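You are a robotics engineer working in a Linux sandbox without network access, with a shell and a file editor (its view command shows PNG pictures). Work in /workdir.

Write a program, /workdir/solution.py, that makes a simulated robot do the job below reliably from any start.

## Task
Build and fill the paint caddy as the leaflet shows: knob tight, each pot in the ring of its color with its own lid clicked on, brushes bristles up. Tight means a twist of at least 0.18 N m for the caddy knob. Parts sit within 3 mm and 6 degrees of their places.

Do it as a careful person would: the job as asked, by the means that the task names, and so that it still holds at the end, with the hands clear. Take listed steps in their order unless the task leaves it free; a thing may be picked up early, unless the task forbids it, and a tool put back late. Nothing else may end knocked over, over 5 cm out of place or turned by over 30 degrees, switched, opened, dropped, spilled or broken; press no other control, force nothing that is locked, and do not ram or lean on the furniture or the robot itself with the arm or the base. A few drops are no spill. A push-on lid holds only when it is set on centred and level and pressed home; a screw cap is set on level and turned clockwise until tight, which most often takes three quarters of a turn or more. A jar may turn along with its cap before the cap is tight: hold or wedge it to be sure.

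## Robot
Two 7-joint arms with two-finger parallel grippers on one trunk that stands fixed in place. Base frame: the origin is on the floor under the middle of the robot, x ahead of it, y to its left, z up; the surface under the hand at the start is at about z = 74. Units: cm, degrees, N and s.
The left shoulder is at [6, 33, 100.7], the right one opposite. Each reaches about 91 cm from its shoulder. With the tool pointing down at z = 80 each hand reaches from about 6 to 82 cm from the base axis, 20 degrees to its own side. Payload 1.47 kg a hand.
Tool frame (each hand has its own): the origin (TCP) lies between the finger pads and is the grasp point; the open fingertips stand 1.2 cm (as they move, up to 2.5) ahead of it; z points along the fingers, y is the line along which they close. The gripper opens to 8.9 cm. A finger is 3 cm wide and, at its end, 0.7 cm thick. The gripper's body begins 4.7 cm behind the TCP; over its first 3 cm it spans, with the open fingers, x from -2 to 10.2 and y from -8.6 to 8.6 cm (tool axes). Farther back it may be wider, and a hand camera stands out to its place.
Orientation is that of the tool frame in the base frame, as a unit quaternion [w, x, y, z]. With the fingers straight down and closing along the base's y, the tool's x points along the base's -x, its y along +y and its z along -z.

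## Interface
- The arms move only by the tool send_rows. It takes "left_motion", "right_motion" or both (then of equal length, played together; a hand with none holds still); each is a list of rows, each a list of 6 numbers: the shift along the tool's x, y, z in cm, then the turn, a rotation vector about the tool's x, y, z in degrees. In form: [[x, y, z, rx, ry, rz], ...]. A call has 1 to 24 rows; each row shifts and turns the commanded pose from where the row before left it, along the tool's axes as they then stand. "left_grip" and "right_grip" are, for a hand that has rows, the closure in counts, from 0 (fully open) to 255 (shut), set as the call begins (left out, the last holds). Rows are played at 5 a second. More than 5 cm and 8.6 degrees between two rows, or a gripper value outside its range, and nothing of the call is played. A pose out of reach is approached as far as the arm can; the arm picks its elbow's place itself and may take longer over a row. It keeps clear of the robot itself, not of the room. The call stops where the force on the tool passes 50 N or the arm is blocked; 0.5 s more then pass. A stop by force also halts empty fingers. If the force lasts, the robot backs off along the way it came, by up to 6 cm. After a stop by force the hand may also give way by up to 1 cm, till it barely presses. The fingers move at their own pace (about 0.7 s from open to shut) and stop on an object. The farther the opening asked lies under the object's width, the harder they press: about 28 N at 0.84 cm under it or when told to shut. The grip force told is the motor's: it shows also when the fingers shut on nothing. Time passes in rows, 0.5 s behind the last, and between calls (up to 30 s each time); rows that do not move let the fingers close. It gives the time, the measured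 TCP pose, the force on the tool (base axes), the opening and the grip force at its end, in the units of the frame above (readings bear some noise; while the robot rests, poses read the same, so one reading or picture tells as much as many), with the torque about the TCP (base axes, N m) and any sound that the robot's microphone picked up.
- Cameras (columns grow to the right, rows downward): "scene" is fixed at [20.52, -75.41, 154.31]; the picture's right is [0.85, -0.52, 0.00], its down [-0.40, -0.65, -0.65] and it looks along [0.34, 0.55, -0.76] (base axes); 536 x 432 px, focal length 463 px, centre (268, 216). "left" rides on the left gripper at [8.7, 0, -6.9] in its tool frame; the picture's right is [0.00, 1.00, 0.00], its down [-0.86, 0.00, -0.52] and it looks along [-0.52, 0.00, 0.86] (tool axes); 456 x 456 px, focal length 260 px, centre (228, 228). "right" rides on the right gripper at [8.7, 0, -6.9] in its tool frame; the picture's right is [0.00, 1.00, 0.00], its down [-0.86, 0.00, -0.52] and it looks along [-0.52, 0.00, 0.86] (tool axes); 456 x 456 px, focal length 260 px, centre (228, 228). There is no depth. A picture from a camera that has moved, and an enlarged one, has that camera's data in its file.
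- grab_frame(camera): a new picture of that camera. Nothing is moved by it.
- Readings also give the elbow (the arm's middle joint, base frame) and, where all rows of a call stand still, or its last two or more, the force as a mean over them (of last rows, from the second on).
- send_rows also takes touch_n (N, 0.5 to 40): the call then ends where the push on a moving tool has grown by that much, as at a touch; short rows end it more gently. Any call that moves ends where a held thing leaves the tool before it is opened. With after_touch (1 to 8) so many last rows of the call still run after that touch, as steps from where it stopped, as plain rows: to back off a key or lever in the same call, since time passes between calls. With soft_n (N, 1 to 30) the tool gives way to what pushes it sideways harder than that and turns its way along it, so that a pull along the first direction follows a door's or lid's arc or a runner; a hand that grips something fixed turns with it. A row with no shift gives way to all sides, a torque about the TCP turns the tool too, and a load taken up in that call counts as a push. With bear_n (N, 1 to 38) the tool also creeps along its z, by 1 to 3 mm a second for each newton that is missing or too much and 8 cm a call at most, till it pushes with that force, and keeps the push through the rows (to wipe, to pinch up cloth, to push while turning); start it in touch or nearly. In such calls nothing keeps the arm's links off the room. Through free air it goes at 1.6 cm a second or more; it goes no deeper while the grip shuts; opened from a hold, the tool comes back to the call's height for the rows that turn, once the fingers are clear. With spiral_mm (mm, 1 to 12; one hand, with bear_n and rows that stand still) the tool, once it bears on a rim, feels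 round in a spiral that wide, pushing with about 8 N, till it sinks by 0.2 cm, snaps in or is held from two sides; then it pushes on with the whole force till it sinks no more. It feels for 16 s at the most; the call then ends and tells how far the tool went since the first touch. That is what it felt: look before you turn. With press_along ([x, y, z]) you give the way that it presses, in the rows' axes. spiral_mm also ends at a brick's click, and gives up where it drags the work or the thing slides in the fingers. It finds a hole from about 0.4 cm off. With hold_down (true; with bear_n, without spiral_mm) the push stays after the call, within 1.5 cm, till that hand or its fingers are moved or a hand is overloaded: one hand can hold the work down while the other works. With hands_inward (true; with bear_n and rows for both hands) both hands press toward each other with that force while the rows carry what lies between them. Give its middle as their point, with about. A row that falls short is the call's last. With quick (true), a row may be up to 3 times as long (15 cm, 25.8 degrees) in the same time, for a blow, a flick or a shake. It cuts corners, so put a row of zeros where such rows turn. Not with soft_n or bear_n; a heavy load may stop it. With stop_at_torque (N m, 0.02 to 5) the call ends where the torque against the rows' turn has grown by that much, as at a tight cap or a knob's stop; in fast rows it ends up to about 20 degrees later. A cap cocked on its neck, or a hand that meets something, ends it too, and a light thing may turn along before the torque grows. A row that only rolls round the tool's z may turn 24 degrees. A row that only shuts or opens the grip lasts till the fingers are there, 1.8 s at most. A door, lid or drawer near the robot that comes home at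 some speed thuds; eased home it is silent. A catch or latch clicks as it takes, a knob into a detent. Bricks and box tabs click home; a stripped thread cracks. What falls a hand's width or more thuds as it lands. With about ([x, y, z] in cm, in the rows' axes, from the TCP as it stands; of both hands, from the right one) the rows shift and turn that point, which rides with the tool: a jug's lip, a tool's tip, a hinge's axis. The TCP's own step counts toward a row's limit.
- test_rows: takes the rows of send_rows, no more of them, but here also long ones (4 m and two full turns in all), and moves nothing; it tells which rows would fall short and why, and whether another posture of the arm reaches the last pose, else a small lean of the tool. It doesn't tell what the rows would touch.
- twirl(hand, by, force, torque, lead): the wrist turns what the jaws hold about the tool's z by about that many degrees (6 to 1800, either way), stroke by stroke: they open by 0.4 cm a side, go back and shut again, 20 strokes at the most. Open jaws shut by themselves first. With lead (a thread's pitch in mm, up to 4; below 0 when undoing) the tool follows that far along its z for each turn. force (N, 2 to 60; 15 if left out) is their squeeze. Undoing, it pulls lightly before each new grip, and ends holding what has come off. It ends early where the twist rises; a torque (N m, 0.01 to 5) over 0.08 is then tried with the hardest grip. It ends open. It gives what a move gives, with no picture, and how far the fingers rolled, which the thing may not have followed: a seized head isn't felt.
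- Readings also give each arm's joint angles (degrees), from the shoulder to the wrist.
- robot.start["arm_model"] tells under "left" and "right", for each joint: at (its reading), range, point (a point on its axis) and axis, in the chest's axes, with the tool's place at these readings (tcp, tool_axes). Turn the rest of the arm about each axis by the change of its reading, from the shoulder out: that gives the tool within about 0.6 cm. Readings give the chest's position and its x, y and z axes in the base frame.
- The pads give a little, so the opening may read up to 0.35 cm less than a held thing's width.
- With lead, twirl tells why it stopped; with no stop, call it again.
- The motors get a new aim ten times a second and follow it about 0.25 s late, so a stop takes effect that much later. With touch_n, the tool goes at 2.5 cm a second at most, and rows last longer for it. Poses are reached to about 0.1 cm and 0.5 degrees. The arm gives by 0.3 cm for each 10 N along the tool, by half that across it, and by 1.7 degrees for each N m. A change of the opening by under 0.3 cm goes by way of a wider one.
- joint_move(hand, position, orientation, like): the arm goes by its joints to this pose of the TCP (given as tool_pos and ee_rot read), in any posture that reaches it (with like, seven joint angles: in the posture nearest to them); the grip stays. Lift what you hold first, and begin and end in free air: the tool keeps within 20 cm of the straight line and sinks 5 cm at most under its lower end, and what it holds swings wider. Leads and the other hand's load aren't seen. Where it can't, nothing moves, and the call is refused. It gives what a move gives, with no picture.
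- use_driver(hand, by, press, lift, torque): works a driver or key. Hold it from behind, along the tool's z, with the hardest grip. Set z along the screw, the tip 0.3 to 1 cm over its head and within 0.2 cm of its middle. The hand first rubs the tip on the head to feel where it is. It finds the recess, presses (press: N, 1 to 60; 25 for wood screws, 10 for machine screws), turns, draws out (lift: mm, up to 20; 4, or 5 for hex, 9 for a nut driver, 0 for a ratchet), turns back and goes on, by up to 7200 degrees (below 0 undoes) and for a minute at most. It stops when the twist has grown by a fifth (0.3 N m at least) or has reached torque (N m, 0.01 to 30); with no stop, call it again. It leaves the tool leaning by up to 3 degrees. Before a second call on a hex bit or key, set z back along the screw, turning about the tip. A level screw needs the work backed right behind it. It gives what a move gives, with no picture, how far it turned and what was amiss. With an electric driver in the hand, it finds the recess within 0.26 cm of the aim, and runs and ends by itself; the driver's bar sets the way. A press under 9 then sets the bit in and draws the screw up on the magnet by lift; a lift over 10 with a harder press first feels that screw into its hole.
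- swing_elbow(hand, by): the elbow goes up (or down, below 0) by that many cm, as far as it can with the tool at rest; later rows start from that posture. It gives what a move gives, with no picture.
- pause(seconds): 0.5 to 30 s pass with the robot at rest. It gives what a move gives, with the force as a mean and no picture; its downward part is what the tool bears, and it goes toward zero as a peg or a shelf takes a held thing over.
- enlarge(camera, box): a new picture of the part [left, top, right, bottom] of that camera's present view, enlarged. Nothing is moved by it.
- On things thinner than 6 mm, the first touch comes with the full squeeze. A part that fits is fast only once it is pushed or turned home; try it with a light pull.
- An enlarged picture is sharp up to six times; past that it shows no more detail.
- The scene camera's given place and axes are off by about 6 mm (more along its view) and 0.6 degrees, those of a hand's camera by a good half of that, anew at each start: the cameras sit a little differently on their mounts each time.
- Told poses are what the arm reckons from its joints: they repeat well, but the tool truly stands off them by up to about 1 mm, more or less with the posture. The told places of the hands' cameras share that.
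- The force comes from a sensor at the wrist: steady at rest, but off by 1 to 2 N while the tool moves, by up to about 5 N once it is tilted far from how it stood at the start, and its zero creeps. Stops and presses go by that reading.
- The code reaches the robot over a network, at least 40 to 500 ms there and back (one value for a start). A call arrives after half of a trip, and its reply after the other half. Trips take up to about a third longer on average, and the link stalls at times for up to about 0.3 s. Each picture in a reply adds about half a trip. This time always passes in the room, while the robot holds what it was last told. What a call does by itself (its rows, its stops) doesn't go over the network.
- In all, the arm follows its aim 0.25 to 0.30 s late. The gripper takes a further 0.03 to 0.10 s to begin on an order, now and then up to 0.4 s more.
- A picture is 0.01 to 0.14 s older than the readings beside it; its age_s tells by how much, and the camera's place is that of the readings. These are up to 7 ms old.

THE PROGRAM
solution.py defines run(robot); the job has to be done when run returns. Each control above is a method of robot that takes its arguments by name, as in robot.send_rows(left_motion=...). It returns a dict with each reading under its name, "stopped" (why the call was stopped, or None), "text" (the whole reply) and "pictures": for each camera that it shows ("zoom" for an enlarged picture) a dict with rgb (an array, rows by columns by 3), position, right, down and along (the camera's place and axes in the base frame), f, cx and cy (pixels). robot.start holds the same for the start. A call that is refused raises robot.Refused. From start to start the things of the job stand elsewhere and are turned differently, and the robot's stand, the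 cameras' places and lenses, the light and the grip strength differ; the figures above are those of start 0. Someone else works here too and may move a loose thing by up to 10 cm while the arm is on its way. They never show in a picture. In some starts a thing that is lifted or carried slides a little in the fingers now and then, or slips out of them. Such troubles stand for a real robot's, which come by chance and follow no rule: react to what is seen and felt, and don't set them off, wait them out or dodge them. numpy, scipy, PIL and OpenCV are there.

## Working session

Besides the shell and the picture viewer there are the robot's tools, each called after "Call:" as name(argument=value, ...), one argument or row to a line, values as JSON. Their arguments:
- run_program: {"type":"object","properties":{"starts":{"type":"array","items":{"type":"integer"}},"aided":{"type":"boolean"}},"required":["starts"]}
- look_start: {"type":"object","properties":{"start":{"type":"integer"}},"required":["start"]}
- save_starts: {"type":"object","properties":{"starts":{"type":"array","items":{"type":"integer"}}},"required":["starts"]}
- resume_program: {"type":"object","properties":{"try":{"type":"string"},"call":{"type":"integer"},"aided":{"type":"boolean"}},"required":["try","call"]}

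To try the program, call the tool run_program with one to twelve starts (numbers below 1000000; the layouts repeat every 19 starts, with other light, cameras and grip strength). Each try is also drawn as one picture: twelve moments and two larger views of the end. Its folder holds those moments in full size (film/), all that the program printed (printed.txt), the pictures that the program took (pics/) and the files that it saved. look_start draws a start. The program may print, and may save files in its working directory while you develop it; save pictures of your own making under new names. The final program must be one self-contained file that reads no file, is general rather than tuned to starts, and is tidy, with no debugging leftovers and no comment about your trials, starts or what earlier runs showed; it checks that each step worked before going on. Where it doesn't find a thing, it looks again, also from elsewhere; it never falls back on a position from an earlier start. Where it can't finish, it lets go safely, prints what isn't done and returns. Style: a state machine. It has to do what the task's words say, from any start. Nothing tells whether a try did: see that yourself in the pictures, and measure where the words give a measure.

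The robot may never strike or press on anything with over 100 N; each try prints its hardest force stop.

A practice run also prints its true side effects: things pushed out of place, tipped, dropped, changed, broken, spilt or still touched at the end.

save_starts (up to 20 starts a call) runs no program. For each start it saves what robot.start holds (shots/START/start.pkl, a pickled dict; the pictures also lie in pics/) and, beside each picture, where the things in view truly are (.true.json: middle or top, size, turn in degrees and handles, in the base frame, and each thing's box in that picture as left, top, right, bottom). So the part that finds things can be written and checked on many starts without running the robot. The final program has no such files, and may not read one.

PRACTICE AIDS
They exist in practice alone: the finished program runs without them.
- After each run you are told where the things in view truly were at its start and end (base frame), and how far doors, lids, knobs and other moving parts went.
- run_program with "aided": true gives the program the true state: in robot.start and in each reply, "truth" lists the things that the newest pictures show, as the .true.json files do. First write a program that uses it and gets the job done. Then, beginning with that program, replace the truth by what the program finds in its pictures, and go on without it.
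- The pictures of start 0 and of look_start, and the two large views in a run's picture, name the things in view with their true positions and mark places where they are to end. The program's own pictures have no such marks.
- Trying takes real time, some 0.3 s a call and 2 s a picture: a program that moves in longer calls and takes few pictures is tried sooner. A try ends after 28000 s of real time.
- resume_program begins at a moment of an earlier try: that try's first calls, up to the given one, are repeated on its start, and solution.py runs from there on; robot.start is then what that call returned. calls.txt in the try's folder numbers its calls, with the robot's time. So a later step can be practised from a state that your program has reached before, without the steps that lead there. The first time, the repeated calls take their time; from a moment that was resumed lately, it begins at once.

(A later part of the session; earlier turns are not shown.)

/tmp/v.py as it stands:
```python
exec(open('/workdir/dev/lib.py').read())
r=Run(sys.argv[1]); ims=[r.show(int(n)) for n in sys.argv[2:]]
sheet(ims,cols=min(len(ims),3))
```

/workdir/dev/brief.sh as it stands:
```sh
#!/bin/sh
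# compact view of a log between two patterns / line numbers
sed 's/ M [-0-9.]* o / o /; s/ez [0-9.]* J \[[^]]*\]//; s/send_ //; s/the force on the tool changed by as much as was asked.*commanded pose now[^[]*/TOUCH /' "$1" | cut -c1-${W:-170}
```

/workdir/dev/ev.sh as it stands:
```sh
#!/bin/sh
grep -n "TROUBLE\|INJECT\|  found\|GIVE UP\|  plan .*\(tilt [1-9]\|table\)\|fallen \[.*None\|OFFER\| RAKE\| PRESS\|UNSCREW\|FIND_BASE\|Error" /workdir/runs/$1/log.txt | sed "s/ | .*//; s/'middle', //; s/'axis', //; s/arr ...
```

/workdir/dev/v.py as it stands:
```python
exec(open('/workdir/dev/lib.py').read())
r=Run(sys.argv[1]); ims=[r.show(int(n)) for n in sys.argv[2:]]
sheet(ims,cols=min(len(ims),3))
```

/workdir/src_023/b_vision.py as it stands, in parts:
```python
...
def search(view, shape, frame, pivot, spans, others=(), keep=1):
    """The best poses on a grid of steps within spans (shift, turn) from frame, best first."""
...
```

Call:
run_program(
  starts=[110,111,112,114,115,116,117,118],
)

```text
start 110: the program ran to its end; ended at 1278 s after 638 calls; force stops 0; side effects: none; picture: runs/023_start110/film.png
truly, at the start (base frame, cm): caddy base middle [67.3, -6.7, 81.0], turned -89.0 degrees; red paint pot middle [60.4, 19.4, 75.9], turned -113.0 degrees; orange paint pot middle [51.5, 3.5, 75.9], turned 154.0 degrees; yellow paint pot middle [89.5, 18.2, 75.9], turned 24.0 degrees; green paint pot middle [48.4, 30.1, 75.9], turned 119.0 degrees; blue paint pot middle [75.3, 20.1, 75.9], turned 73.0 degrees; purple paint pot middle [45.3, 13.1, 75.9], turned -54.0 degrees; spacer tube middle [83.4, -10.7, 76.6], turned 41.0 degrees; brush holder middle [73.2, 37.8, 74.9], turned 71.0 degrees; carrying grip middle [68.6, 7.7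, 76.0], turned 119.0 degrees; chubby brush middle [70.3, -24.4, 83.1], turned 106.0 degrees; chubby brush middle [71.8, -29.7, 83.1], turned 176.0 degrees; chubby brush middle [73.3, -35.0, 83.1], turned -114.0 degrees; chubby brush middle [74.8, -40.3, 83.1], turned -44.0 degrees; red pot lid middle [43.4, -31.4, 74.6], turned -1.0 degrees; orange pot lid middle [84.4, -37.0, 74.6], turned 103.0 degrees
truly, at the end (base frame, cm): caddy base middle [67.3, -6.7, 81.0], turned -88.0 degrees; red paint pot middle [60.1, -7.0, 77.7], turned -127.0 degrees; orange paint pot middle [64.0, -13.2, 77.7], turned -144.0 degrees; green paint pot middle [74.6, -6.5, 77.7], turned 99.0 degrees; blue paint pot middle [70.8, -0.3, 77.7], turned 7.0 degrees; purple paint pot middle [63.5, -0.5, 77.7], turned -119.0 degrees; spacer tube middle [67.3, -6.7, 78.4], turned 111.0 degrees; brush holder middle [67.3, -6.7, 81.9], turned 93.0 degrees; carrying grip middle [67.3, -6.7, 84.8], turned 150.0 degrees; chubby brush middle [69.5, -4.3, 84.3], turned -163.0 degrees; chubby brush middle [69.6, -8.9, 84.3], turned 176.0 degrees; chubby brush middle [65.0, -4.5, 84.3], turned -128.0 degrees; chubby brush middle [65.2, -9.1, 84.3], turned 10.0 degrees; red pot lid middle [60.1, -7.0, 79.5], turned 23.0 degrees; orange pot lid middle [64.0, -13.2, 79.5], turned -180.0 degrees; yellow pot lid middle [71.2, -12.9, 79.5], turned 74.0 degrees
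The caddy is built and filled.

start 111: the program ran to its end; ended at 1160 s after 555 calls; force stops 0; side effects: none; picture: runs/023_start111/film.png
truly, at the start (base frame, cm): caddy base middle [57.3, 4.0, 81.0], turned -93.0 degrees; red paint pot middle [80.5, 32.4, 75.9], turned 79.0 degrees; orange paint pot middle [36.7, 30.3, 75.9], turned -171.0 degrees; yellow paint pot middle [34.8, -4.2, 75.9], turned -150.0 degrees; green paint pot middle [43.4, 45.9, 75.9], turned 44.0 degrees; blue paint pot middle [56.5, 48.6, 75.9], turned 62.0 degrees; purple paint pot middle [43.2, 31.3, 75.9], turned -99.0 degrees; spacer tube middle [72.7, 4.9, 76.6], turned 170.0 degrees; brush holder middle [64.5, 25.9, 74.9], turned 153.0 degrees; carrying grip middle [56.7, 41.3, 76.0], turned 36.0 degrees; chubby brush middle [61.7, -15.8, 83.1], turned 88.0 degrees; chubby brush middle [61.5, -21.3, 83.1], turned 158.0 degrees; chubby brush middle [61.4, -26.8, 83.1], turned -132.0 degrees; chubby brush middle [61.2, -32.3, 83.1], turned -62.0 degrees; red pot lid middle [44.8, -27.9, 74.6], turned -176.0 degrees; orange pot lid middle [42.0, -3.8, 74.6], turned 179.0 degrees
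truly, at the end (base frame, cm): caddy base middle [57.3, 4.0, 81.0], turned -93.0 degrees; red paint pot middle [50.0, 4.5, 77.7], turned 38.0 degrees; orange paint pot middle [53.3, -2.0, 77.7], turned 43.0 degrees; yellow paint pot middle [60.5, -2.4, 77.7], turned 147.0 degrees; green paint pot middle [64.5, 3.5, 77.7], turned 71.0 degrees; blue paint pot middle [61.3, 10.2, 77.7], turned 73.0 degrees; purple paint pot middle [54.0, 10.5, 77.7], turned -42.0 degrees; spacer tube middle [57.2, 4.0, 78.4], turned 155.0 degrees; brush holder middle [57.3, 4.0, 81.9], turned 87.0 degrees; carrying grip middle [57.2, 4.0, 84.8], turned 13.0 degrees; chubby brush middle [59.7, 6.2, 84.3], turned 74.0 degrees; chubby brush middle [59.4, 1.6, 84.3], turned 70.0 degrees; chubby brush middle [55.1, 6.3, 84.3], turned 124.0 degrees; chubby brush middle [54.9, 1.9, 84.3], turned -23.0 degrees; red pot lid middle [50.0, 4.5, 79.5], turned -134.0 degrees; orange pot lid middle [53.3, -2.0, 79.5], turned -154.0 degrees
The caddy is built and filled.

start 112: the program ran to its end; ended at 1259 s after 657 calls; force stops 0; side effects: none; picture: runs/023_start112/film.png
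truly, at the start (base frame, cm): caddy base middle [66.3, -11.3, 81.0], turned 0.0 degrees; red paint pot middle [60.4, 7.1, 75.9], turned 142.0 degrees; orange paint pot middle [79.2, 28.7, 75.9], turned 83.0 degrees; yellow paint pot middle [78.9, 4.8, 75.9], turned 156.0 degrees; green paint pot middle [45.0, 5.6, 75.9], turned 49.0 degrees; blue paint pot middle [68.1, 12.6, 75.9], turned 99.0 degrees; purple paint pot middle [53.8, 23.6, 75.9], turned -98.0 degrees; spacer tube middle [54.7, 5.5, 76.6], turned 61.0 degrees; brush holder middle [66.7, 23.0, 74.9], turned 13.0 degrees; carrying grip middle [39.1, 15.8, 76.0], turned -68.0 degrees; chubby brush middle [66.7, -35.5, 83.1], turned 98.0 degrees; chubby brush middle [67.4, -40.9, 83.1], turned 168.0 degrees; chubby brush middle [68.1, -46.4, 83.1], turned -122.0 degrees; chubby brush middle [68.9, -51.8, 83.1], turned -52.0 degrees; red pot lid middle [34.0, -27.5, 74.6], turned -111.0 degrees; orange pot lid middle [53.6, -34.3, 74.6], turned -3.0 degrees
truly, at the end (base frame, cm): caddy base middle [66.3, -11.3, 81.0], turned 0.0 degrees; red paint pot middle [66.5, -18.6, 77.7], turned 158.0 degrees; orange paint pot middle [72.8, -14.9, 77.7], turned 7.0 degrees; yellow paint pot middle [72.7, -7.6, 77.7], turned 140.0 degrees; green paint pot middle [66.3, -4.0, 77.7], turned 26.0 degrees; blue paint pot middle [60.0, -7.7, 77.7], turned 127.0 degrees; purple paint pot middle [60.1, -15.0, 77.7], turned -106.0 degrees; spacer tube middle [66.3, -11.3, 78.4], turned 90.0 degrees; brush holder middle [66.3, -11.3, 81.9], turned 90.0 degrees; carrying grip middle [66.4, -11.3, 84.8], turned -104.0 degrees; chubby brush middle [68.6, -9.0, 84.3], turned 165.0 degrees; chubby brush middle [68.6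, -13.5, 84.4], turned 159.0 degrees; chubby brush middle [64.1, -9.1, 84.3], turned -146.0 degrees; chubby brush middle [64.0, -13.6, 84.3], turned 13.0 degrees; red pot lid middle [66.5, -18.6, 79.5], turned 100.0 degrees; orange pot lid middle [72.8, -14.9, 79.5], turned 13.0 degrees
Trouble: the right hand did not get where it was sent (stopped in row 14 (right hand): the held thing left the tool; the commanded pose is now the measured one)
The caddy is built and filled.

start 114: the program ran to its end; ended at 1132 s after 532 calls; force stops 0; side effects: none; picture: runs/023_start114/film.png
truly, at the start (base frame, cm): caddy base middle [60.5, -6.3, 81.0], turned -77.0 degrees; red paint pot middle [79.0, 26.1, 75.9], turned 150.0 degrees; orange paint pot middle [42.5, 34.7, 75.9], turned -114.0 degrees; yellow paint pot middle [36.9, -5.7, 75.9], turned -161.0 degrees; green paint pot middle [61.3, 15.1, 75.9], turned 85.0 degrees; blue paint pot middle [47.0, 10.6, 75.9], turned -38.0 degrees; purple paint pot middle [40.4, 24.6, 75.9], turned 172.0 degrees; spacer tube middle [43.2, 1.9, 76.6], turned 76.0 degrees; brush holder middle [69.5, 32.1, 74.9], turned 26.0 degrees; carrying grip middle [49.9, 19.0, 76.0], turned 149.0 degrees; chubby brush middle [67.8, -25.9, 83.1], turned 94.0 degrees; chubby brush middle [68.2, -31.4, 83.1], turned 164.0 degrees; chubby brush middle [68.6, -36.9, 83.1], turned -126.0 degrees; chubby brush middle [69.0, -42.3, 83.1], turned -56.0 degrees; red pot lid middle [56.9, -47.5, 74.6], turned -115.0 degrees; orange pot lid middle [42.0, -25.3, 74.6], turned -164.0 degrees
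truly, at the end (base frame, cm): caddy base middle [60.5, -6.3, 81.0], turned -77.0 degrees; red paint pot middle [53.5, -7.9, 77.7], turned -159.0 degrees; orange paint pot middle [58.5, -13.2, 77.7], turned 110.0 degrees; yellow paint pot middle [65.6, -11.6, 77.7], turned 123.0 degrees; green paint pot middle [67.7, -4.6, 77.7], turned -29.0 degrees; blue paint pot middle [62.6, 0.8, 77.7], turned -54.0 degrees; purple paint pot middle [55.6, -1.0, 77.7], turned -91.0 degrees; spacer tube middle [60.5, -6.3, 78.4], turned 83.0 degrees; brush holder middle [60.5, -6.3, 81.9], turned -77.0 degrees; carrying grip middle [60.6, -6.2, 84.8], turned 163.0 degrees; chubby brush middle [62.2, -3.5, 84.3], turned 103.0 degrees; chubby brush middle [63.3, -8.0, 84.3], turned 83.0 degrees; chubby brush middle [57.9, -4.6, 84.3], turned -115.0 degrees; chubby brush middle [58.8, -8.9, 84.3], turned 13.0 degrees; red pot lid middle [53.5, -7.9, 79.5], turned -57.0 degrees; orange pot lid middle [58.5, -13.2, 79.5], turned 112.0 degrees
The caddy is built and filled.

start 115: the program ran to its end; ended at 1115 s after 570 calls; force stops 0; side effects: none; picture: runs/023_start115/film.png
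truly, at the start (base frame, cm): caddy base middle [62.0, -2.0, 81.0], turned -90.0 degrees; red paint pot middle [51.6, 33.0, 75.9], turned 59.0 degrees; orange paint pot middle [49.0, 25.0, 75.9], turned 117.0 degrees; yellow paint pot middle [65.0, 45.2, 75.9], turned 62.0 degrees; green paint pot middle [64.5, 28.9, 75.9], turned 97.0 degrees; blue paint pot middle [73.0, 24.7, 75.9], turned 160.0 degrees; purple paint pot middle [46.4, 8.2, 75.9], turned 66.0 degrees; spacer tube middle [43.5, -6.7, 76.6], turned 17.0 degrees; brush holder middle [61.4, 15.0, 74.9], turned -31.0 degrees; carrying grip middle [49.9, 18.6, 76.0], turned 4.0 degrees; chubby brush middle [64.3, -19.1, 83.1], turned 97.0 degrees; chubby brush middle [65.0, -24.6, 83.1], turned 167.0 degrees; chubby brush middle [65.7, -30.0, 83.1], turned -123.0 degrees; chubby brush middle [66.4, -35.5, 83.1], turned -53.0 degrees; red pot lid middle [55.1, -21.4, 74.6], turned -41.0 degrees; orange pot lid middle [72.6, -46.2, 74.6], turned 64.0 degrees
truly, at the end (base frame, cm): caddy base middle [62.0, -2.0, 81.0], turned -90.0 degrees; red paint pot middle [54.8, -2.0, 77.7], turned 28.0 degrees; orange paint pot middle [58.4, -8.3, 77.7], turned 41.0 degrees; green paint pot middle [69.4, -2.0, 77.7], turned 74.0 degrees; blue paint pot middle [65.7, 4.4, 77.7], turned 92.0 degrees; purple paint pot middle [58.4, 4.3, 77.7], turned 3.0 degrees; spacer tube middle [62.1, -2.0, 78.4], turned 7.0 degrees; brush holder middle [62.0, -2.0, 81.9], turned -91.0 degrees; carrying grip middle [62.0, -2.0, 84.8], turned 18.0 degrees; chubby brush middle [64.3, 0.4, 84.3], turned 73.0 degrees; chubby brush middle [64.2, -4.3, 84.3], turned 79.0 degrees; chubby brush middle [59.8, 0.3, 84.3], turned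 -131.0 degrees; chubby brush middle [59.7, -4.2, 84.3], turned -10.0 degrees; red pot lid middle [54.8, -2.0, 79.5], turned -56.0 degrees; orange pot lid middle [58.4, -8.3, 79.5], turned 169.0 degrees; yellow pot lid middle [65.7, -8.3, 79.5], turned 127.0 degrees
The caddy is built and filled.

start 116: the program ran to its end; ended at 895 s after 375 calls; force stops 0; side effects: cd pot green on the floor; picture: runs/023_start116/film.png
truly, at the start (base frame, cm): caddy base middle [62.0, -12.0, 81.0], turned -90.0 degrees; red paint pot middle [77.3, 35.8, 75.9], turned -151.0 degrees; orange paint pot middle [56.1, 6.1, 75.9], turned -2.0 degrees; yellow paint pot middle [68.9, 10.4, 75.9], turned 12.0 degrees; green paint pot middle [72.3, 16.7, 75.9], turned 174.0 degrees; blue paint pot middle [44.0, -2.4, 75.9], turned 20.0 degrees; purple paint pot middle [66.5, 25.6, 75.9], turned -67.0 degrees; spacer tube middle [58.9, 22.6, 76.6], turned -151.0 degrees; brush holder middle [33.2, 21.7, 74.9], turned 58.0 degrees; carrying grip middle [40.0, 6.1, 76.0], turned 50.0 degrees; chubby brush middle [70.9, -30.2, 83.1], turned 95.0 degrees; chubby brush middle [71.3, -35.6, 83.1], turned 165.0 degrees; chubby brush middle [71.7, -41.1, 83.1], turned -125.0 degrees; chubby brush middle [72.2, -46.6, 83.1], turned -55.0 degrees; red pot lid middle [40.9, -50.4, 74.6], turned 146.0 degrees; orange pot lid middle [50.5, -50.3, 74.6], turned -15.0 degrees
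truly, at the end (base frame, cm): caddy base middle [62.0, -12.0, 81.0], turned -90.0 degrees; red paint pot middle [77.3, 35.8, 75.9], turned -151.0 degrees; orange paint pot middle [56.1, 6.1, 75.9], turned -2.0 degrees; yellow paint pot middle [68.9, 10.4, 75.9], turned 12.0 degrees; green paint pot middle [111.2, 67.0, 1.8], turned 12.0 degrees; blue paint pot middle [65.6, -5.6, 77.7], turned 81.0 degrees; purple paint pot middle [66.5, 25.6, 75.9], turned -67.0 degrees; spacer tube middle [62.1, -12.0, 78.4], turned 143.0 degrees; brush holder middle [62.0, -11.9, 81.9], turned 90.0 degrees; carrying grip middle [62.0, -11.9, 84.8], turned 7.0 degrees; chubby brush middle [70.9, -30.2, 83.1], turned 95.0 degrees; chubby brush middle [71.3, -35.6, 83.1], turned 165.0 degrees; chubby brush middle [71.7, -41.1, 83.1], turned -125.0 degrees; chubby brush middle [72.2, -46.6, 83.1], turned -55.0 degrees; red pot lid middle [40.9, -50.4, 74.6], turned 146.0 degrees; orange pot lid middle [50.5, -50.3, 74.6], turned -15.0 degrees
Trouble: the right hand did not get where it was sent (stopped in row 14 (right hand): the held thing left the tool; the commanded pose is now the measured one)
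Not done: the green pot is not found; not in place: red pot, orange pot, yellow pot, green pot, purple pot, red lid, orange lid, yellow lid, green lid, blue lid, purple lid, teal brush, teal brush, teal brush, teal brush

start 117: the program ran to its end; ended at 1136 s after 607 calls; force stops 0; side effects: none; picture: runs/023_start117/film.png
truly, at the start (base frame, cm): caddy base middle [61.4, -12.8, 81.0], turned -85.0 degrees; red paint pot middle [42.3, 21.7, 75.9], turned -146.0 degrees; orange paint pot middle [66.3, 13.3, 75.9], turned 86.0 degrees; yellow paint pot middle [70.6, 26.1, 75.9], turned 99.0 degrees; green paint pot middle [48.6, 14.4, 75.9], turned -158.0 degrees; blue paint pot middle [68.2, 1.6, 75.9], turned 179.0 degrees; purple paint pot middle [53.8, 3.4, 75.9], turned 6.0 degrees; spacer tube middle [42.7, -12.4, 76.6], turned 9.0 degrees; brush holder middle [76.5, 11.1, 74.9], turned -156.0 degrees; carrying grip middle [80.9, 19.1, 76.0], turned -57.0 degrees; chubby brush middle [71.8, -38.7, 83.1], turned 84.0 degrees; chubby brush middle [71.2, -44.2, 83.1], turned 154.0 degrees; chubby brush middle [70.7, -49.7, 83.1], turned -136.0 degrees; chubby brush middle [70.1, -55.1, 83.1], turned -66.0 degrees; red pot lid middle [62.8, -40.6, 74.6], turned -151.0 degrees; orange pot lid middle [39.6, -51.7, 74.6], turned -154.0 degrees
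truly, at the end (base frame, cm): caddy base middle [61.4, -12.8, 81.0], turned -85.0 degrees; red paint pot middle [54.1, -13.4, 77.7], turned 106.0 degrees; orange paint pot middle [58.3, -19.4, 77.7], turned 106.0 degrees; yellow paint pot middle [65.6, -18.8, 77.7], turned 97.0 degrees; green paint pot middle [68.7, -12.1, 77.7], turned -167.0 degrees; spacer tube middle [61.4, -12.8, 78.4], turned 12.0 degrees; brush holder middle [61.4, -12.8, 81.9], turned -174.0 degrees; carrying grip middle [61.3, -12.8, 84.8], turned -97.0 degrees; chubby brush middle [63.4, -10.3, 84.3], turned 95.0 degrees; chubby brush middle [63.9, -14.9, 84.3], turned 76.0 degrees; chubby brush middle [58.9, -10.8, 84.3], turned -132.0 degrees; chubby brush middle [59.4, -15.2, 84.3], turned 6.0 degrees; red pot lid middle [54.1, -13.4, 79.5], turned -154.0 degrees; orange pot lid middle [58.3, -19.4, 79.5], turned -93.0 degrees; yellow pot lid middle [65.6, -18.8, 79.5], turned -138.0 degrees; green pot lid middle [68.7, -12.1, 79.5], turned -156.0 degrees
Trouble: the right hand did not get where it was sent (stopped in row 24 (right hand): the held thing left the tool; the commanded pose is now the measured one)
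The caddy is built and filled.

start 118: the program ran to its end; ended at 1347 s after 660 calls; force stops 0; side effects: none; picture: runs/023_start118/film.png
truly, at the start (base frame, cm): caddy base middle [57.0, 3.0, 81.0], turned -90.0 degrees; red paint pot middle [54.2, 19.9, 75.9], turned 28.0 degrees; orange paint pot middle [51.2, 41.3, 75.9], turned -146.0 degrees; yellow paint pot middle [63.1, 34.0, 75.9], turned 179.0 degrees; green paint pot middle [33.1, 33.0, 75.9], turned 127.0 degrees; blue paint pot middle [42.0, 24.5, 75.9], turned -92.0 degrees; purple paint pot middle [61.4, 26.8, 75.9], turned -89.0 degrees; spacer tube middle [67.2, 44.1, 76.6], turned -176.0 degrees; brush holder middle [83.7, 30.4, 74.9], turned -141.0 degrees; carrying grip middle [42.3, 11.4, 76.0], turned -141.0 degrees; chubby brush middle [64.7, -16.2, 83.1], turned 94.0 degrees; chubby brush middle [65.2, -21.7, 83.1], turned 164.0 degrees; chubby brush middle [65.6, -27.1, 83.1], turned -126.0 degrees; chubby brush middle [66.0, -32.6, 83.1], turned -56.0 degrees; red pot lid middle [72.4, -0.5, 74.6], turned -24.0 degrees; orange pot lid middle [74.7, -30.8, 74.6], turned 48.0 degrees
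truly, at the end (base frame, cm): caddy base middle [57.0, 3.0, 81.0], turned -90.0 degrees; red paint pot middle [49.7, 3.0, 77.7], turned 7.0 degrees; orange paint pot middle [53.4, -3.3, 77.7], turned 132.0 degrees; green paint pot middle [64.3, 3.1, 77.7], turned 157.0 degrees; blue paint pot middle [60.7, 9.4, 77.7], turned -40.0 degrees; purple paint pot middle [53.4, 9.3, 77.7], turned -179.0 degrees; spacer tube middle [57.0, 3.0, 78.4], turned 153.0 degrees; brush holder middle [57.0, 3.0, 81.9], turned 180.0 degrees; carrying grip middle [57.0, 3.1, 84.8], turned -140.0 degrees; chubby brush middle [59.3, 5.3, 84.3], turned 91.0 degrees; chubby brush middle [59.3, 0.7, 84.3], turned 70.0 degrees; chubby brush middle [54.8, 5.2, 84.3], turned -124.0 degrees; chubby brush middle [54.8, 0.8, 84.3], turned -15.0 degrees; red pot lid middle [49.7, 3.0, 79.5], turned -17.0 degrees; orange pot lid middle [53.4, -3.3, 79.5], turned 138.0 degrees; yellow pot lid middle [60.6, -3.2, 79.5], turned 51.0 degrees
Trouble: the left hand did not get where it was sent (stopped in row 9 (left hand): the held thing left the tool; the commanded pose is now the measured one)
Trouble: the left hand did not get where it was sent (stopped in row 3 (left hand): the held thing left the tool; the commanded pose is now the measured one)
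The caddy is built and filled.
```

```bash
cd /workdir; for s in 110 111 112 114 115 116 117 118; do echo "== $s"; W=170 sh dev/ev.sh 023_start$s; done 2>&1 | cut -c1-170 | head -90
```

```text
== 110
177: 242.2   plan gold knob left cost 3.5 lean 0 at [67.63 23.44 74.  ] tilt 0 yaw -8 -> (-45, 0) table
372: 631.0   plan green pot left cost 7.8 lean 0 at [48.17 29.93 74.  ] tilt 0 yaw -8 -> (-38, 0) table
434: 706.3   plan yellow pot left cost 8.9 lean 50 at [89.38 18.23 74.  ] tilt 0 yaw -30 -> (-105, 0) table
528: 825.5   INJECT short insert
536: 830.6 PRESS green lid
645: 954.8   plan blue lid right cost 9.0 lean 50 at [ 86.   -46.96  74.  ] tilt 0 yaw 15 -> (90, 0) table
== 111
154: 234.2   found brown carrying grip (([49.06, 44.11, 76.  ]), ([0., 0., 1.]), 'fallen', False, 'carrier', False)
== 112
183: 250.9   plan gold knob left cost 3.5 lean 0 at [58.67 33.62 74.  ] tilt 0 yaw 0 -> (-53, 0) table
284: 522.1   plan orange pot left cost 5.8 lean 10 at [78.79 28.5  74.  ] tilt 0 yaw 0 -> (-45, 0) table
454: 710.9   plan yellow pot left cost 8.3 lean 25 at [78.75  4.71 74.  ] tilt 0 yaw -22 -> (15, 0) table
607: 879.2   INJECT short insert
615: 884.1 PRESS green lid
639: 911.4 TROUBLE the right hand did not get where it was sent (stopped in row 14 (right hand): the held thing left the tool; the commanded pose is now the measured one)
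663: 966.1   found red lid (([ 41.75, -25.15,  74.53]), ([0., 0., 1.]), 'fallen', False, 'carrier', False)
== 114
== 115
179: 234.1   plan gold knob left cost 6.5 lean 25 at [76.6   1.41 74.  ] tilt 0 yaw -15 -> (90, 0) table
224: 304.8   found gold knob (([39.99,  9.22, 75.2 ]), ([0., 0., 1.]), 'fallen', False, 'carrier', False)
482: 743.2   INJECT short insert
490: 748.1 PRESS green lid
== 116
204: 260.1   plan gold knob left cost 5.3 lean 22 at [82.59 20.55 74.  ] tilt 0 yaw -8 -> (45, 0) table
305: 524.5   plan green pot left cost 5.5 lean 0 at [72.36 16.75 74.  ] tilt 0 yaw 22 -> (-38, 0) table
351: 589.8 TROUBLE the right hand did not get where it was sent (stopped in row 14 (right hand): the held thing left the tool; the commanded pose is now the measured one)
366: 615.6       fallen [261, 265, 268] None
376: 650.0       fallen [273, 276, 280] None
387: 682.5       fallen [286, 289, 293] None
398: 719.3       fallen [300, 303, 306] None
410: 754.2       fallen [313, 317, 320] None
422: 788.2       fallen [325, 329, 334] None
433: 819.6       fallen [340, 343, 347] None
444: 852.5       fallen [353, 356, 360] None
455: 884.0       fallen [366, 369, 373] None
456: 884.0   found green pot None
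== 117
124: 180.2   found black brush holder (([77.48,  4.25, 74.9 ]), ([0., 0., 1.]), 'fallen', False, 'carrier', False)
307: 516.0   plan yellow pot left cost 4.6 lean 0 at [70.75 26.09 74.  ] tilt 0 yaw -8 -> (-45, 0) table
620: 853.8 TROUBLE the right hand did not get where it was sent (stopped in row 24 (right hand): the held thing left the tool; the commanded pose is now the measured one)
639: 900.2   found orange lid (([ 46.8 , -35.23,  74.53]), ([0., 0., 1.]), 'fallen', False, 'carrier', False)
== 118
203: 265.4 TROUBLE the left hand did not get where it was sent (stopped in row 9 (left hand): the held thing left the tool; the commanded pose is now the measured one)
222: 314.2   found gold knob (([63.9 , 20.03, 75.2 ]), ([0., 0., 1.]), 'fallen', False, 'carrier', False)
237: 337.2   found gold knob (([63.9 , 19.93, 75.2 ]), ([0., 0., 1.]), 'fallen', False, 'carrier', False)
266: 404.7   found gold knob (([63.89, 20.06, 75.46]), ([0.89, 0.44, 0.14]), 'fallen', True, 'carrier', False)
268: 404.7   plan gold knob left cost 6.4 lean 60 at [62.83 19.53 75.29] tilt 82 yaw 26 -> (45, 0) table
313: 492.4   found gold knob (([39.9 , 11.84, 75.2 ]), ([0., 0., 1.]), 'fallen', False, 'carrier', False)
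401: 737.1 TROUBLE the left hand did not get where it was sent (stopped in row 3 (left hand): the held thing left the tool; the commanded pose is now the measured one)
421: 786.8   found yellow pot (([60.47, -3.38, 77.71]), ([-0., -0.,  1.]), 'fallen', False, 'carrier', True)
576: 955.6   INJECT short insert
584: 960.8 PRESS green lid
```

```bash
cd /workdir; n=$(grep -n TROUBLE runs/023_start116/log.txt | head -1 | cut -d: -f1); W=200 sh dev/brief.sh runs/023_start116/log.txt | sed -n "$((n-22)),$((n+22))p"
```

```text
 559.3    #239 l 1 {'left_grip': 123} p [45.89, -0.12, 78.19] F [-0.1, -0.1, 0.0] o 4.64   
 560.7    #240 l 4  p [45.89, -0.12, 82.08] F [-0.2, 0.0, -0.1] o 4.64   
 560.7 CHOOSE green pot
 560.7   plan green pot right cost 2.8 lean 0 at [46.  0. 74.] tilt 0 yaw 37 -> (30, 0) base cpu 1.1
 560.7 APPROACH green pot
 567.2    #241 l 24  p [43.77, 45.97, 88.54] F [-0.1, 0.0, 0.0] o 4.64   
 569.8    #242 l 10  p [43.72, 45.98, 107.89] F [0.0, -0.1, -0.1] o 4.64   
 575.2    #243 r 24 {'right_grip': 106} p [45.26, -14.41, 85.31] F [0.3, 0.0, 0.6] o 5.17   
 577.8    #244 r 10 {'right_grip': 106} p [45.87, 0.09, 85.28] F [0.1, -0.2, 0.2] o 5.17   
 578.7    #245 swing r 0 {'by': 25} p [45.87, 0.08, 85.28] F [0.0, -0.2, 0.1] o 5.17   
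 578.7       fit POT pic#246 s0.94 v1.00 at [45.88 -0.17 74.  ] shift [-0.01 -0.01  0.  ] turn [0. 0. 0.] tilt 0.0
 578.7 GRASP green pot
 580.4    #247 r 4  p [45.86, -0.07, 81.27] F [0.2, -0.4, 0.3] o 5.17   
 580.4       fit POT pic#248 s0.92 v1.00 at [45.87 -0.2  74.  ] shift [-0.01 -0.03 -0.  ] turn [0. 0. 0.] tilt 0.0
 581.8    #249 r 3  p [45.98, -0.11, 81.16] F [0.2, -0.3, 0.2] o 5.17   
 584.0    #250 r 3 {'touch_n': 5} p [45.86, -0.16, 78.32] F [0.3, -0.5, 0.3] o 5.17   
 584.9    #251 r 1 {'right_grip': 255} p [45.89, -0.15, 78.33] F [0.2, -0.8, 2.6] o 3.56   
 584.9 LIFT green pot
 586.1    #252 r 3  p [45.9, -0.16, 80.79] F [-0.1, -0.4, -0.4] o 3.56   
 586.1       hold: pic#253 s 0.91 origin in tool [0.02 0.01 4.36] change [0.02 0.01 0.14] turn [ 0.05  0.   -0.  ] True
 586.1 CARRY green pot
 589.8    #254 r 22  p [65.33, -0.3, 86.18] F [-0.4, 0.8, 0.8] o 0.0  stopped in row 14 (right hand): the held thing left the tool; the commanded pose is now the measured one 
 589.8 TROUBLE the right hand did not get where it was sent (stopped in row 14 (right hand): the held thing left the tool; the commanded pose is now the measured one) | orce: 20.6 | right_joint angles
 589.8   scene pic 255
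 589.8 RECOVER green pot
 591.1    #256 r 3  p [65.32, -0.69, 85.88] F [0.1, -0.4, 0.2] o 0.0   
 592.9    #257 r 6  p [65.35, -0.67, 97.39] F [0.2, -0.4, 0.0] o 0.0   ['heard: thud']
 592.9 CHOOSE green pot
 592.9 SEARCH green pot
 598.3    #258 r 24 {'right_grip': 0} p [65.31, -0.69, 97.35] F [0.2, -0.2, -0.5] o 8.87   
 600.1    #259 r 6 {'right_grip': 0} p [65.31, -0.67, 97.37] F [0.1, -0.3, 0.0] o 8.87   
 601.4    #260 swing r 0 {'by': 25} p [65.31, -0.67, 97.37] F [0.1, -0.3, -0.1] o 8.87   
 603.0    #262 swing r 0 {'by': 25} p [65.31, -0.67, 97.37] F [0.1, -0.5, 0.0] o 8.87   
 608.4    #263 r 24 {'right_grip': 0} p [63.53, -1.69, 96.66] F [0.2, -0.4, 0.1] o 8.87   
 609.2    #264 r 1 {'right_grip': 0} p [63.53, -1.69, 96.65] F [0.1, -0.3, 0.1] o 8.87   
 614.8    #266 r 24 {'right_grip': 0} p [65.33, -0.7, 96.23] F [0.3, -0.4, 0.0] o 8.87   
 615.6    #267 r 1 {'right_grip': 0} p [65.33, -0.7, 96.22] F [0.1, -0.4, -0.1] o 8.87   
 615.6       fallen [261, 265, 268] None cpu 3.8
 625.4    #269 r 24  p [43.92, -45.96, 96.22] F [0.2, 0.0, -0.1] o 8.87   
 627.4    #270 r 7  p [43.89, -45.93, 108.07] F [0.1, -0.4, -0.2] o 8.87   
 632.8    #271 l 24 {'left_grip': 0} p [55.4, 27.04, 97.24] F [-0.1, 0.0, 0.1] o 8.84   
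 636.0    #272 l 13 {'left_grip': 0} p [65.84, 9.92, 97.28] F [0.0, 0.1, 0.0] o 8.84   
 641.6    #274 l 24 {'left_grip': 0} p [64.01, 10.62, 96.57] F [0.3, -0.2, 0.0] o 8.84   
 642.4    #275 l 1 {'left_grip': 0} p [64.01, 10.62, 96.57] F [0.2, -0.3, 0.2] o 8.84   
 648.1    #277 l 24 {'left_grip': 0} p [66.0, 9.98, 96.22] F [0.0, 0.0, -0.1] o 8.84   
```

```bash
cd /workdir; cat > dev/drops.py <<'E'
import glob,re
for f in sorted(glob.glob('/workdir/runs/*/log.txt')):
    L=open(f).read().split('\n')
    for i,l in enumerate(L):
        if 'the held thing left the tool' in l and 'TROUBLE' not in l and '#' in l:
            if any('INJECT' in x for x in L[max(0,i-6):i+1]): continue
            st=next((x for x in L[i::-1] if re.match(r'\s*[\d.]+ [A-Z_]{4,} ',x)),'')
            p=re.search(r'p \[([^\]]*)\]',l).group(1)
            fo=next((x for x in L[i:] if '  found' in x),'')
            fo=re.sub(r"array|\(|\)|'|middle|axis|fallen|np\.|carrier|cpu.*",'',fo)
            print(f.split('/')[-2][:3],f.split('/')[-2][9:],st.strip()[:34],'| at',p,'|',re.sub(r'\s+',' ',fo)[-75:])
E
python3 dev/drops.py | cut -c1-175
```

```text
015 21 334.5 RECOVER brown carrying grip | at 43.01, 9.02, 81.21 | 
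017 25 762.6 CARRY orange lid | at 72.64, -40.14, 96.77 | nge lid , [ 73.04, -45.81, 74.63], , [ 0.03, -0.04, -1. ], , True, , False 
017 30 560.9 CARRY purple pot | at 45.9, 18.68, 88.18 | urple pot , [48.97, 17.05, 75.82], , [ 0.8 , -0.6 , 0.01], , True, , False 
017 30 644.4 CARRY purple pot | at 45.38, 6.37, 88.12 | found purple pot , [41.7 , 5.56, 75.9 ], , [0., 0., 1.], , False_, , False 
018 18 1806.5 GRASP blue lid | at 41.31, -28.66, 77.86 | ue lid , [ 38.63, -28.83, 74.83], , [-0.13, -0.06, -0.99], , True, , False 
018 18 4849.9 LIFT teal brush | at 57.68, -10.51, 86.14 | teal brush , [58.88, -9.92, 75.92], , [-0.04, 0.99, 0.15], , True, , False 
018 25 5782.4 LIFT green pot | at 52.44, 7.93, 86.04 | d green pot , [52.56, 19.58, 76.06], , [0.6 , 0.79, 0.15], , True, , False 
018 25 6276.8 CARRY blue lid | at 35.96, 4.46, 84.66 | d blue lid , [38.34, 11.65, 74.6 ], , [-0.01, 0.04, -1. ], , True, , False 
018 25 6501.0 CARRY blue lid | at 37.76, -3.24, 84.68 | d blue lid , [33.62, -3.1 , 74.57], , [-0.02, -0. , -1. ], , True, , False 
018 25 6991.5 CARRY orange lid | at 68.43, -18.61, 91.72 | ange lid , [ 70.38, -18.47, 74.69], , [-0.04, 0.07, -1. ], , True, , False 
018 41 661.2 RECOVER purple pot | at 42.95, 2.84, 80.64 | found purple pot , [42.98, 2.98, 75.9 ], , [0., 0., 1.], , False_, , False 
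019 5 480.3 LIFT teal brush | at 46.88, -2.83, 85.27 | al brush , [50.94, -1.16, 76.33], , [-0.9 , -0.37, -0.22], , True, , False 
020 5 1079.1 CARRY teal brush | at 43.75, 8.81, 93.71 | nd teal brush , [46.68, 16.39, 74.68], , [1. , 0.07, 0. ], , True, , False 
021 56 185.4 CARRY black brush holder | at 48.69, 1.51, 94.84 | ack brush holder , [44.05, 1.18, 74.9 ], , [0., 0., 1.], , False_, , False 
021 56 644.6 LIFT blue pot | at 61.87, 34.19, 80.56 |  found blue pot , [60.75, 34.29, 75.9 ], , [0., 0., 1.], , False_, , False 
022 100 182.4 CARRY black brush holder | at 58.12, 43.04, 94.8 | ck brush holder , [58.38, 43.49, 74.9 ], , [0., 0., 1.], , False_, , False 
022 100 307.3 CARRY brown carrying grip | at 45.32, 5.91, 95.82 | rrying grip , [46.98, 3.83, 75.38], , [-0.62, 0.79, 0.01], , True, , False 
022 100 922.9 CARRY yellow lid | at 52.41, -16.02, 86.63 | nd yellow lid , [ 44.2 , -20.44, 74.53], , [0., 0., 1.], , False_, , False 
022 102 411.7 CARRY green pot | at 67.91, 3.19, 88.21 | und green pot , [76.66, 15.28, 75.8 ], , [1. , 0.09, 0. ], , True, , False 
022 102 501.3 CARRY yellow pot | at 61.83, 22.29, 87.98 | ound yellow pot , [56.89, 31.95, 75.9 ], , [0., 0., 1.], , False_, , False 
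022 102 705.5 CARRY purple pot | at 42.12, 17.42, 88.25 | ound purple pot , [40.82, 17.72, 75.9 ], , [0., 0., 1.], , False_, , False 
022 104 357.3 CARRY gold knob | at 40.42, 13.74, 93.14 | found gold knob , [43.96, 10.81, 75.2 ], , [ 0., 0., -1.], , True, , False 
022 104 454.0 OFFER gold knob | at 44.96, 14.82, 85.23 | found gold knob , [44.12, 10.78, 75.2 ], , [ 0., 0., -1.], , True, , False 
023 112 907.6 CARRY red lid | at 49.8, -23.23, 84.65 | found red lid , [ 41.75, -25.15, 74.53], , [0., 0., 1.], , False_, , False 
023 116 586.1 CARRY green pot | at 65.33, -0.3, 86.18 |  884.0 found green pot None 
023 117 847.6 CARRY orange lid | at 50.2, -33.8, 89.35 | nd orange lid , [ 46.8 , -35.23, 74.53], , [0., 0., 1.], , False_, , False 
023 118 262.5 CARRY gold knob | at 63.09, 20.43, 94.9 | found gold knob , [63.9 , 20.03, 75.2 ], , [0., 0., 1.], , False_, , False 
023 118 728.9 CARRY yellow pot | at 60.62, -3.35, 83.79 | ound yellow pot , [60.47, -3.38, 77.71], , [-0., -0., 1.], , False, , True 
```

View /workdir/runs/023_start116/film.png

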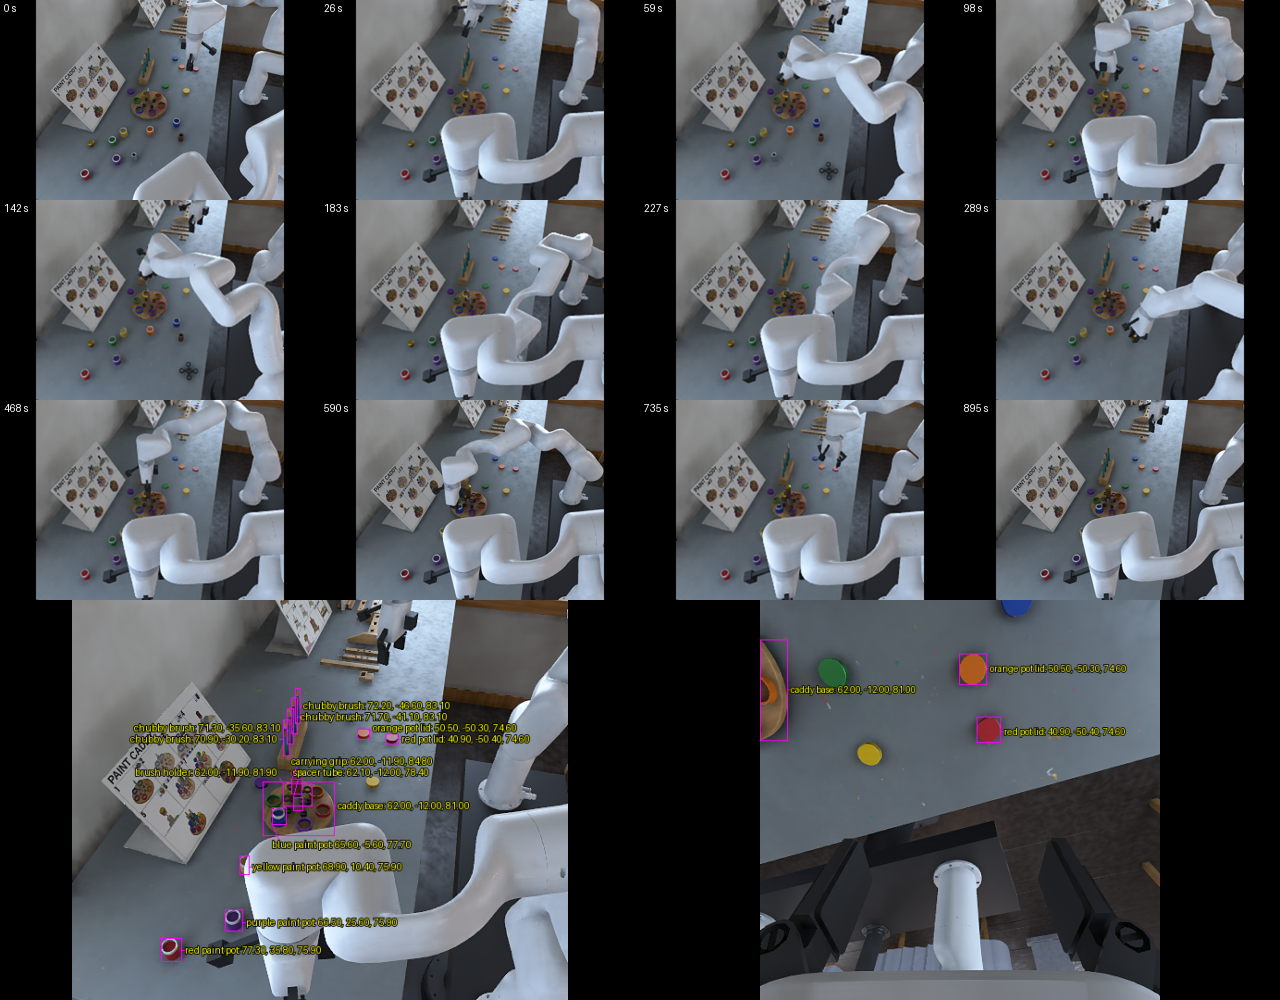

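```bash
cd /workdir; W=190 sh dev/brief.sh runs/023_start118/log.txt | sed -n 200,320p | grep -v "^ *[0-9.]* *#" | cut -c1-190; cat dev/f5.py; cat dev/f3.py | head -30
```

```text
 262.5       hold: pic#146 s 0.70/0.70/0.70/0.70 origin in tool [-0.06  0.    3.52] change [-0.06  0.    0.06] turn [ 0.04  0.   -0.  ] True
 262.5 CARRY gold knob
 265.4 TROUBLE the left hand did not get where it was sent (stopped in row 9 (left hand): the held thing left the tool; the commanded pose is now the measured one) | : 8.87 | right_gripper_f
 265.4   scene pic 148
 265.4 RECOVER gold knob
 268.2 CHOOSE gold knob
 268.2 SEARCH gold knob
 287.3       fallen [152, 155, 158] (array([63.91, 19.95, 75.19]), 0, np.float32(0.38)) cpu 4.0
 314.2       fallen [152, 155, 158, 161, 163, 166] (array([63.9 , 20.03, 75.17]), 0, np.float32(0.25)) cpu 4.1
 314.2   found gold knob ('middle', array([63.9 , 20.03, 75.2 ]), 'axis', array([0., 0., 1.]), 'fallen', np.False_, 'carrier', False) cpu 9.5
 314.2 CHOOSE gold knob
 314.2   plan gold knob left cost 1.0 lean 0 at [63.9  20.03 74.  ] tilt 0 yaw 60 -> (-45, 0) base cpu 0.0
 314.2 APPROACH gold knob
 324.0       fit KNOB pic#169 s0.69 v1.00 at [64.44 20.48 73.99] shift [ 0.4   0.23 -0.01] turn [0. 0. 0.] tilt 0.0
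 324.0 GRASP gold knob
 325.9       fit KNOB pic#171 s0.42 v1.00 at [63.97 20.3  74.01] shift [-0.47 -0.19  0.01] turn [0. 0. 0.] tilt 0.0
 325.9 CHOOSE gold knob
 325.9 SEARCH gold knob
 337.2   found gold knob ('middle', array([63.9 , 19.93, 75.2 ]), 'axis', array([0., 0., 1.]), 'fallen', False, 'carrier', False) cpu 0.2
 337.2 CHOOSE gold knob
 337.2   plan gold knob left cost 0.9 lean 0 at [63.9  19.93 74.  ] tilt 0 yaw 60 -> (-45, 0) base cpu 0.0
 337.2 APPROACH gold knob
 348.4       fit KNOB pic#179 s0.69 v1.00 at [64.39 20.46 73.99] shift [-0.37 -0.25 -0.01] turn [0. 0. 0.] tilt 0.0
 348.4 GRASP gold knob
 350.4       fit KNOB pic#181 s0.41 v1.00 at [64.   20.31 74.  ] shift [-0.39 -0.15 -0.  ] turn [0. 0. 0.] tilt 0.0
 350.4 CHOOSE gold knob
 350.4 SEARCH gold knob
 376.3       fallen [185, 189, 192] (array([63.87, 20.07, 75.49]), 82, np.float32(0.38)) cpu 4.1
 404.7       fallen [185, 189, 192, 196, 198, 201] (array([63.89, 20.06, 75.45]), 82, np.float32(0.36)) cpu 3.8
 404.7   found gold knob ('middle', array([63.89, 20.06, 75.46]), 'axis', array([0.89, 0.44, 0.14]), 'fallen', True, 'carrier', False) cpu 9.2
 404.7 CHOOSE gold knob
 404.7   plan gold knob left cost 6.4 lean 60 at [62.83 19.53 75.29] tilt 82 yaw 26 -> (45, 0) table cpu 0.3
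 404.7 APPROACH gold knob
 415.3       fit KNOB pic#204 s0.72 v1.00 at [62.8  19.51 75.27] shift [-0.03 -0.02 -0.02] turn [ 0.19 -0.39  0.43] tilt 81.6
 415.3 GRASP gold knob
 417.2       fit KNOB pic#206 s0.66 v1.00 at [62.86 19.49 75.28] shift [ 0.05 -0.02  0.  ] turn [ 0.26 -0.52  0.59] tilt 81.0
 422.4 LIFT gold knob
 423.7       hold: pic#211 s 0.63/0.63/0.66/0.65 origin in tool [-1.69 -0.    2.83] change [-0.06 -0.    0.08] turn [ 0. -0. -0.] True
 423.7 CARRY gold knob
 429.8 ALIGN gold knob
 429.8       hold: pic#213 s 0.50/0.54/0.53/0.65/0.68 origin in tool [-1.62 -0.    3.27] change [0.07 0.   0.44] turn [-0.04 10.31  0.03] True
 429.8 CARRY gold knob
 433.3 ALIGN gold knob
 433.3       hold: pic#215 s 0.63/0.67/0.63/0.67/0.65 origin in tool [-1.62 -0.    3.27] change [-0.  0.  0.] turn [-0.  0.  0.] True
 433.3 INSERT gold knob
 437.2 RELEASE gold knob
 439.8 CHOOSE gold knob
 439.8 SEARCH gold knob
 466.5       fallen [223, 226, 230] (array([39.87, 11.83, 75.2 ]), 0, np.float32(0.63)) cpu 3.4
 492.4       fallen [223, 226, 230, 234, 236, 238] (array([39.9 , 11.84, 75.18]), 0, np.float32(0.54)) cpu 3.9
 492.4   found gold knob ('middle', array([39.9 , 11.84, 75.2 ]), 'axis', array([0., 0., 1.]), 'fallen', np.False_, 'carrier', False) cpu 8.6
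 492.4 CHOOSE gold knob
 492.4   plan gold knob left cost 1.6 lean 0 at [39.9  11.84 74.  ] tilt 0 yaw -30 -> (-45, 0) base cpu 0.1
 492.4 APPROACH gold knob
 503.8       fit KNOB pic#241 s0.88 v1.00 at [39.86 11.84 74.01] shift [-0.05  0.02  0.01] turn [0. 0. 0.] tilt 0.0
 503.8 GRASP gold knob
exec(open('/workdir/dev/f3.py').read().split("if __name__")[0])
ims=[]
for a in sys.argv[1:]:
    name,n=a.split(':'); r=Run(name)
    f=[f for f in r.d['fallen'] if f['ns'][0]==int(n)][-1]; print(truth_at(r,f)[-4:])
    for n in f['ns'][-3:]: ims.append(overlay(r.view(n),[(globals()[f['shape']],f['result'])] if f['result'] is not None else [],1,[(globals()[a],b) for a,b in f['others']]))
sheet(ims,cols=3)
exec(open('/workdir/dev/lib.py').read())
KIND={k.shape:k for k in LOOSE_KINDS+(BRUSHES,)}
def cases(names):
    for name in names:
        r=Run(name); seen=[]
        for f in r.d['fallen'] or []:
            key=(f['shape'],f['colour'],None if f['result'] is None else apply(f['result'],globals()[f['shape']].middle))
            if any(k[:2]==key[:2] and (key[2] is None and k[2] is None or key[2] is not None and k[2] is not None and np.linalg.norm(k[2]-key[2])<4) for k in seen): continue
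            seen.append(key); yield r,f
def truth_at(r,f):
    nm={'LID':f['colour']+' pot lid','POT':f['colour']+' paint pot','BRUSH':'chubby brush','HOLDER':'brush holder','KNOB':'caddy knob','SPACER':'spacer tube','GRIP':'carrying grip'}[f['shape']]
    return [t for n in f['ns'] for t in r.d['truth'][n] if t['name']==nm]
if __name__=='__main__':
  for r,f in cases(sys.argv[1:]):
    shape=globals()[f['shape']]; kind=KIND[shape]; views=[r.view(n) for n in f['ns']]; t0=time.time()
    F=Finder(views,kind,f['colour'],[(globals()[a],b) for a,b in f['others']],f['around'],f.get('reach',16))
    H=f['hunches']; nb=len(H)//25; 
    res=F.best(f.get('berths',H[:25*nb:25]),H); T=truth_at(r,f)
    s=f"{r.name} {f['ns'][0]} {f['shape']} {time.time()-t0:.0f}s "
    if res is None: print(s,None,[(t['centre'],t['tilt']) for t in T][:4],flush=True); continue
    m=apply(res,shape.middle); t=min(T,key=lambda t:np.linalg.norm(t['centre']-m),default=None); M=support(views,shape,res,F.others)
    print(s,m,'tilt',round(tilt_of(res)),'s%.2f v%.2f m%.2f'%(M.support,M.seen,F.merit(M)),'| err',t and (m-t['centre']),t and t['tilt'],flush=True)
```

```bash
cd /workdir; python3 dev/f5.py 023_start118:152 023_start118:185 | cut -c1-100; cp /tmp/a.png /tmp/b.png; python3 dev/v.py 023_start118 169 171 204 206 211 213
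```

```text
[]
[]
```

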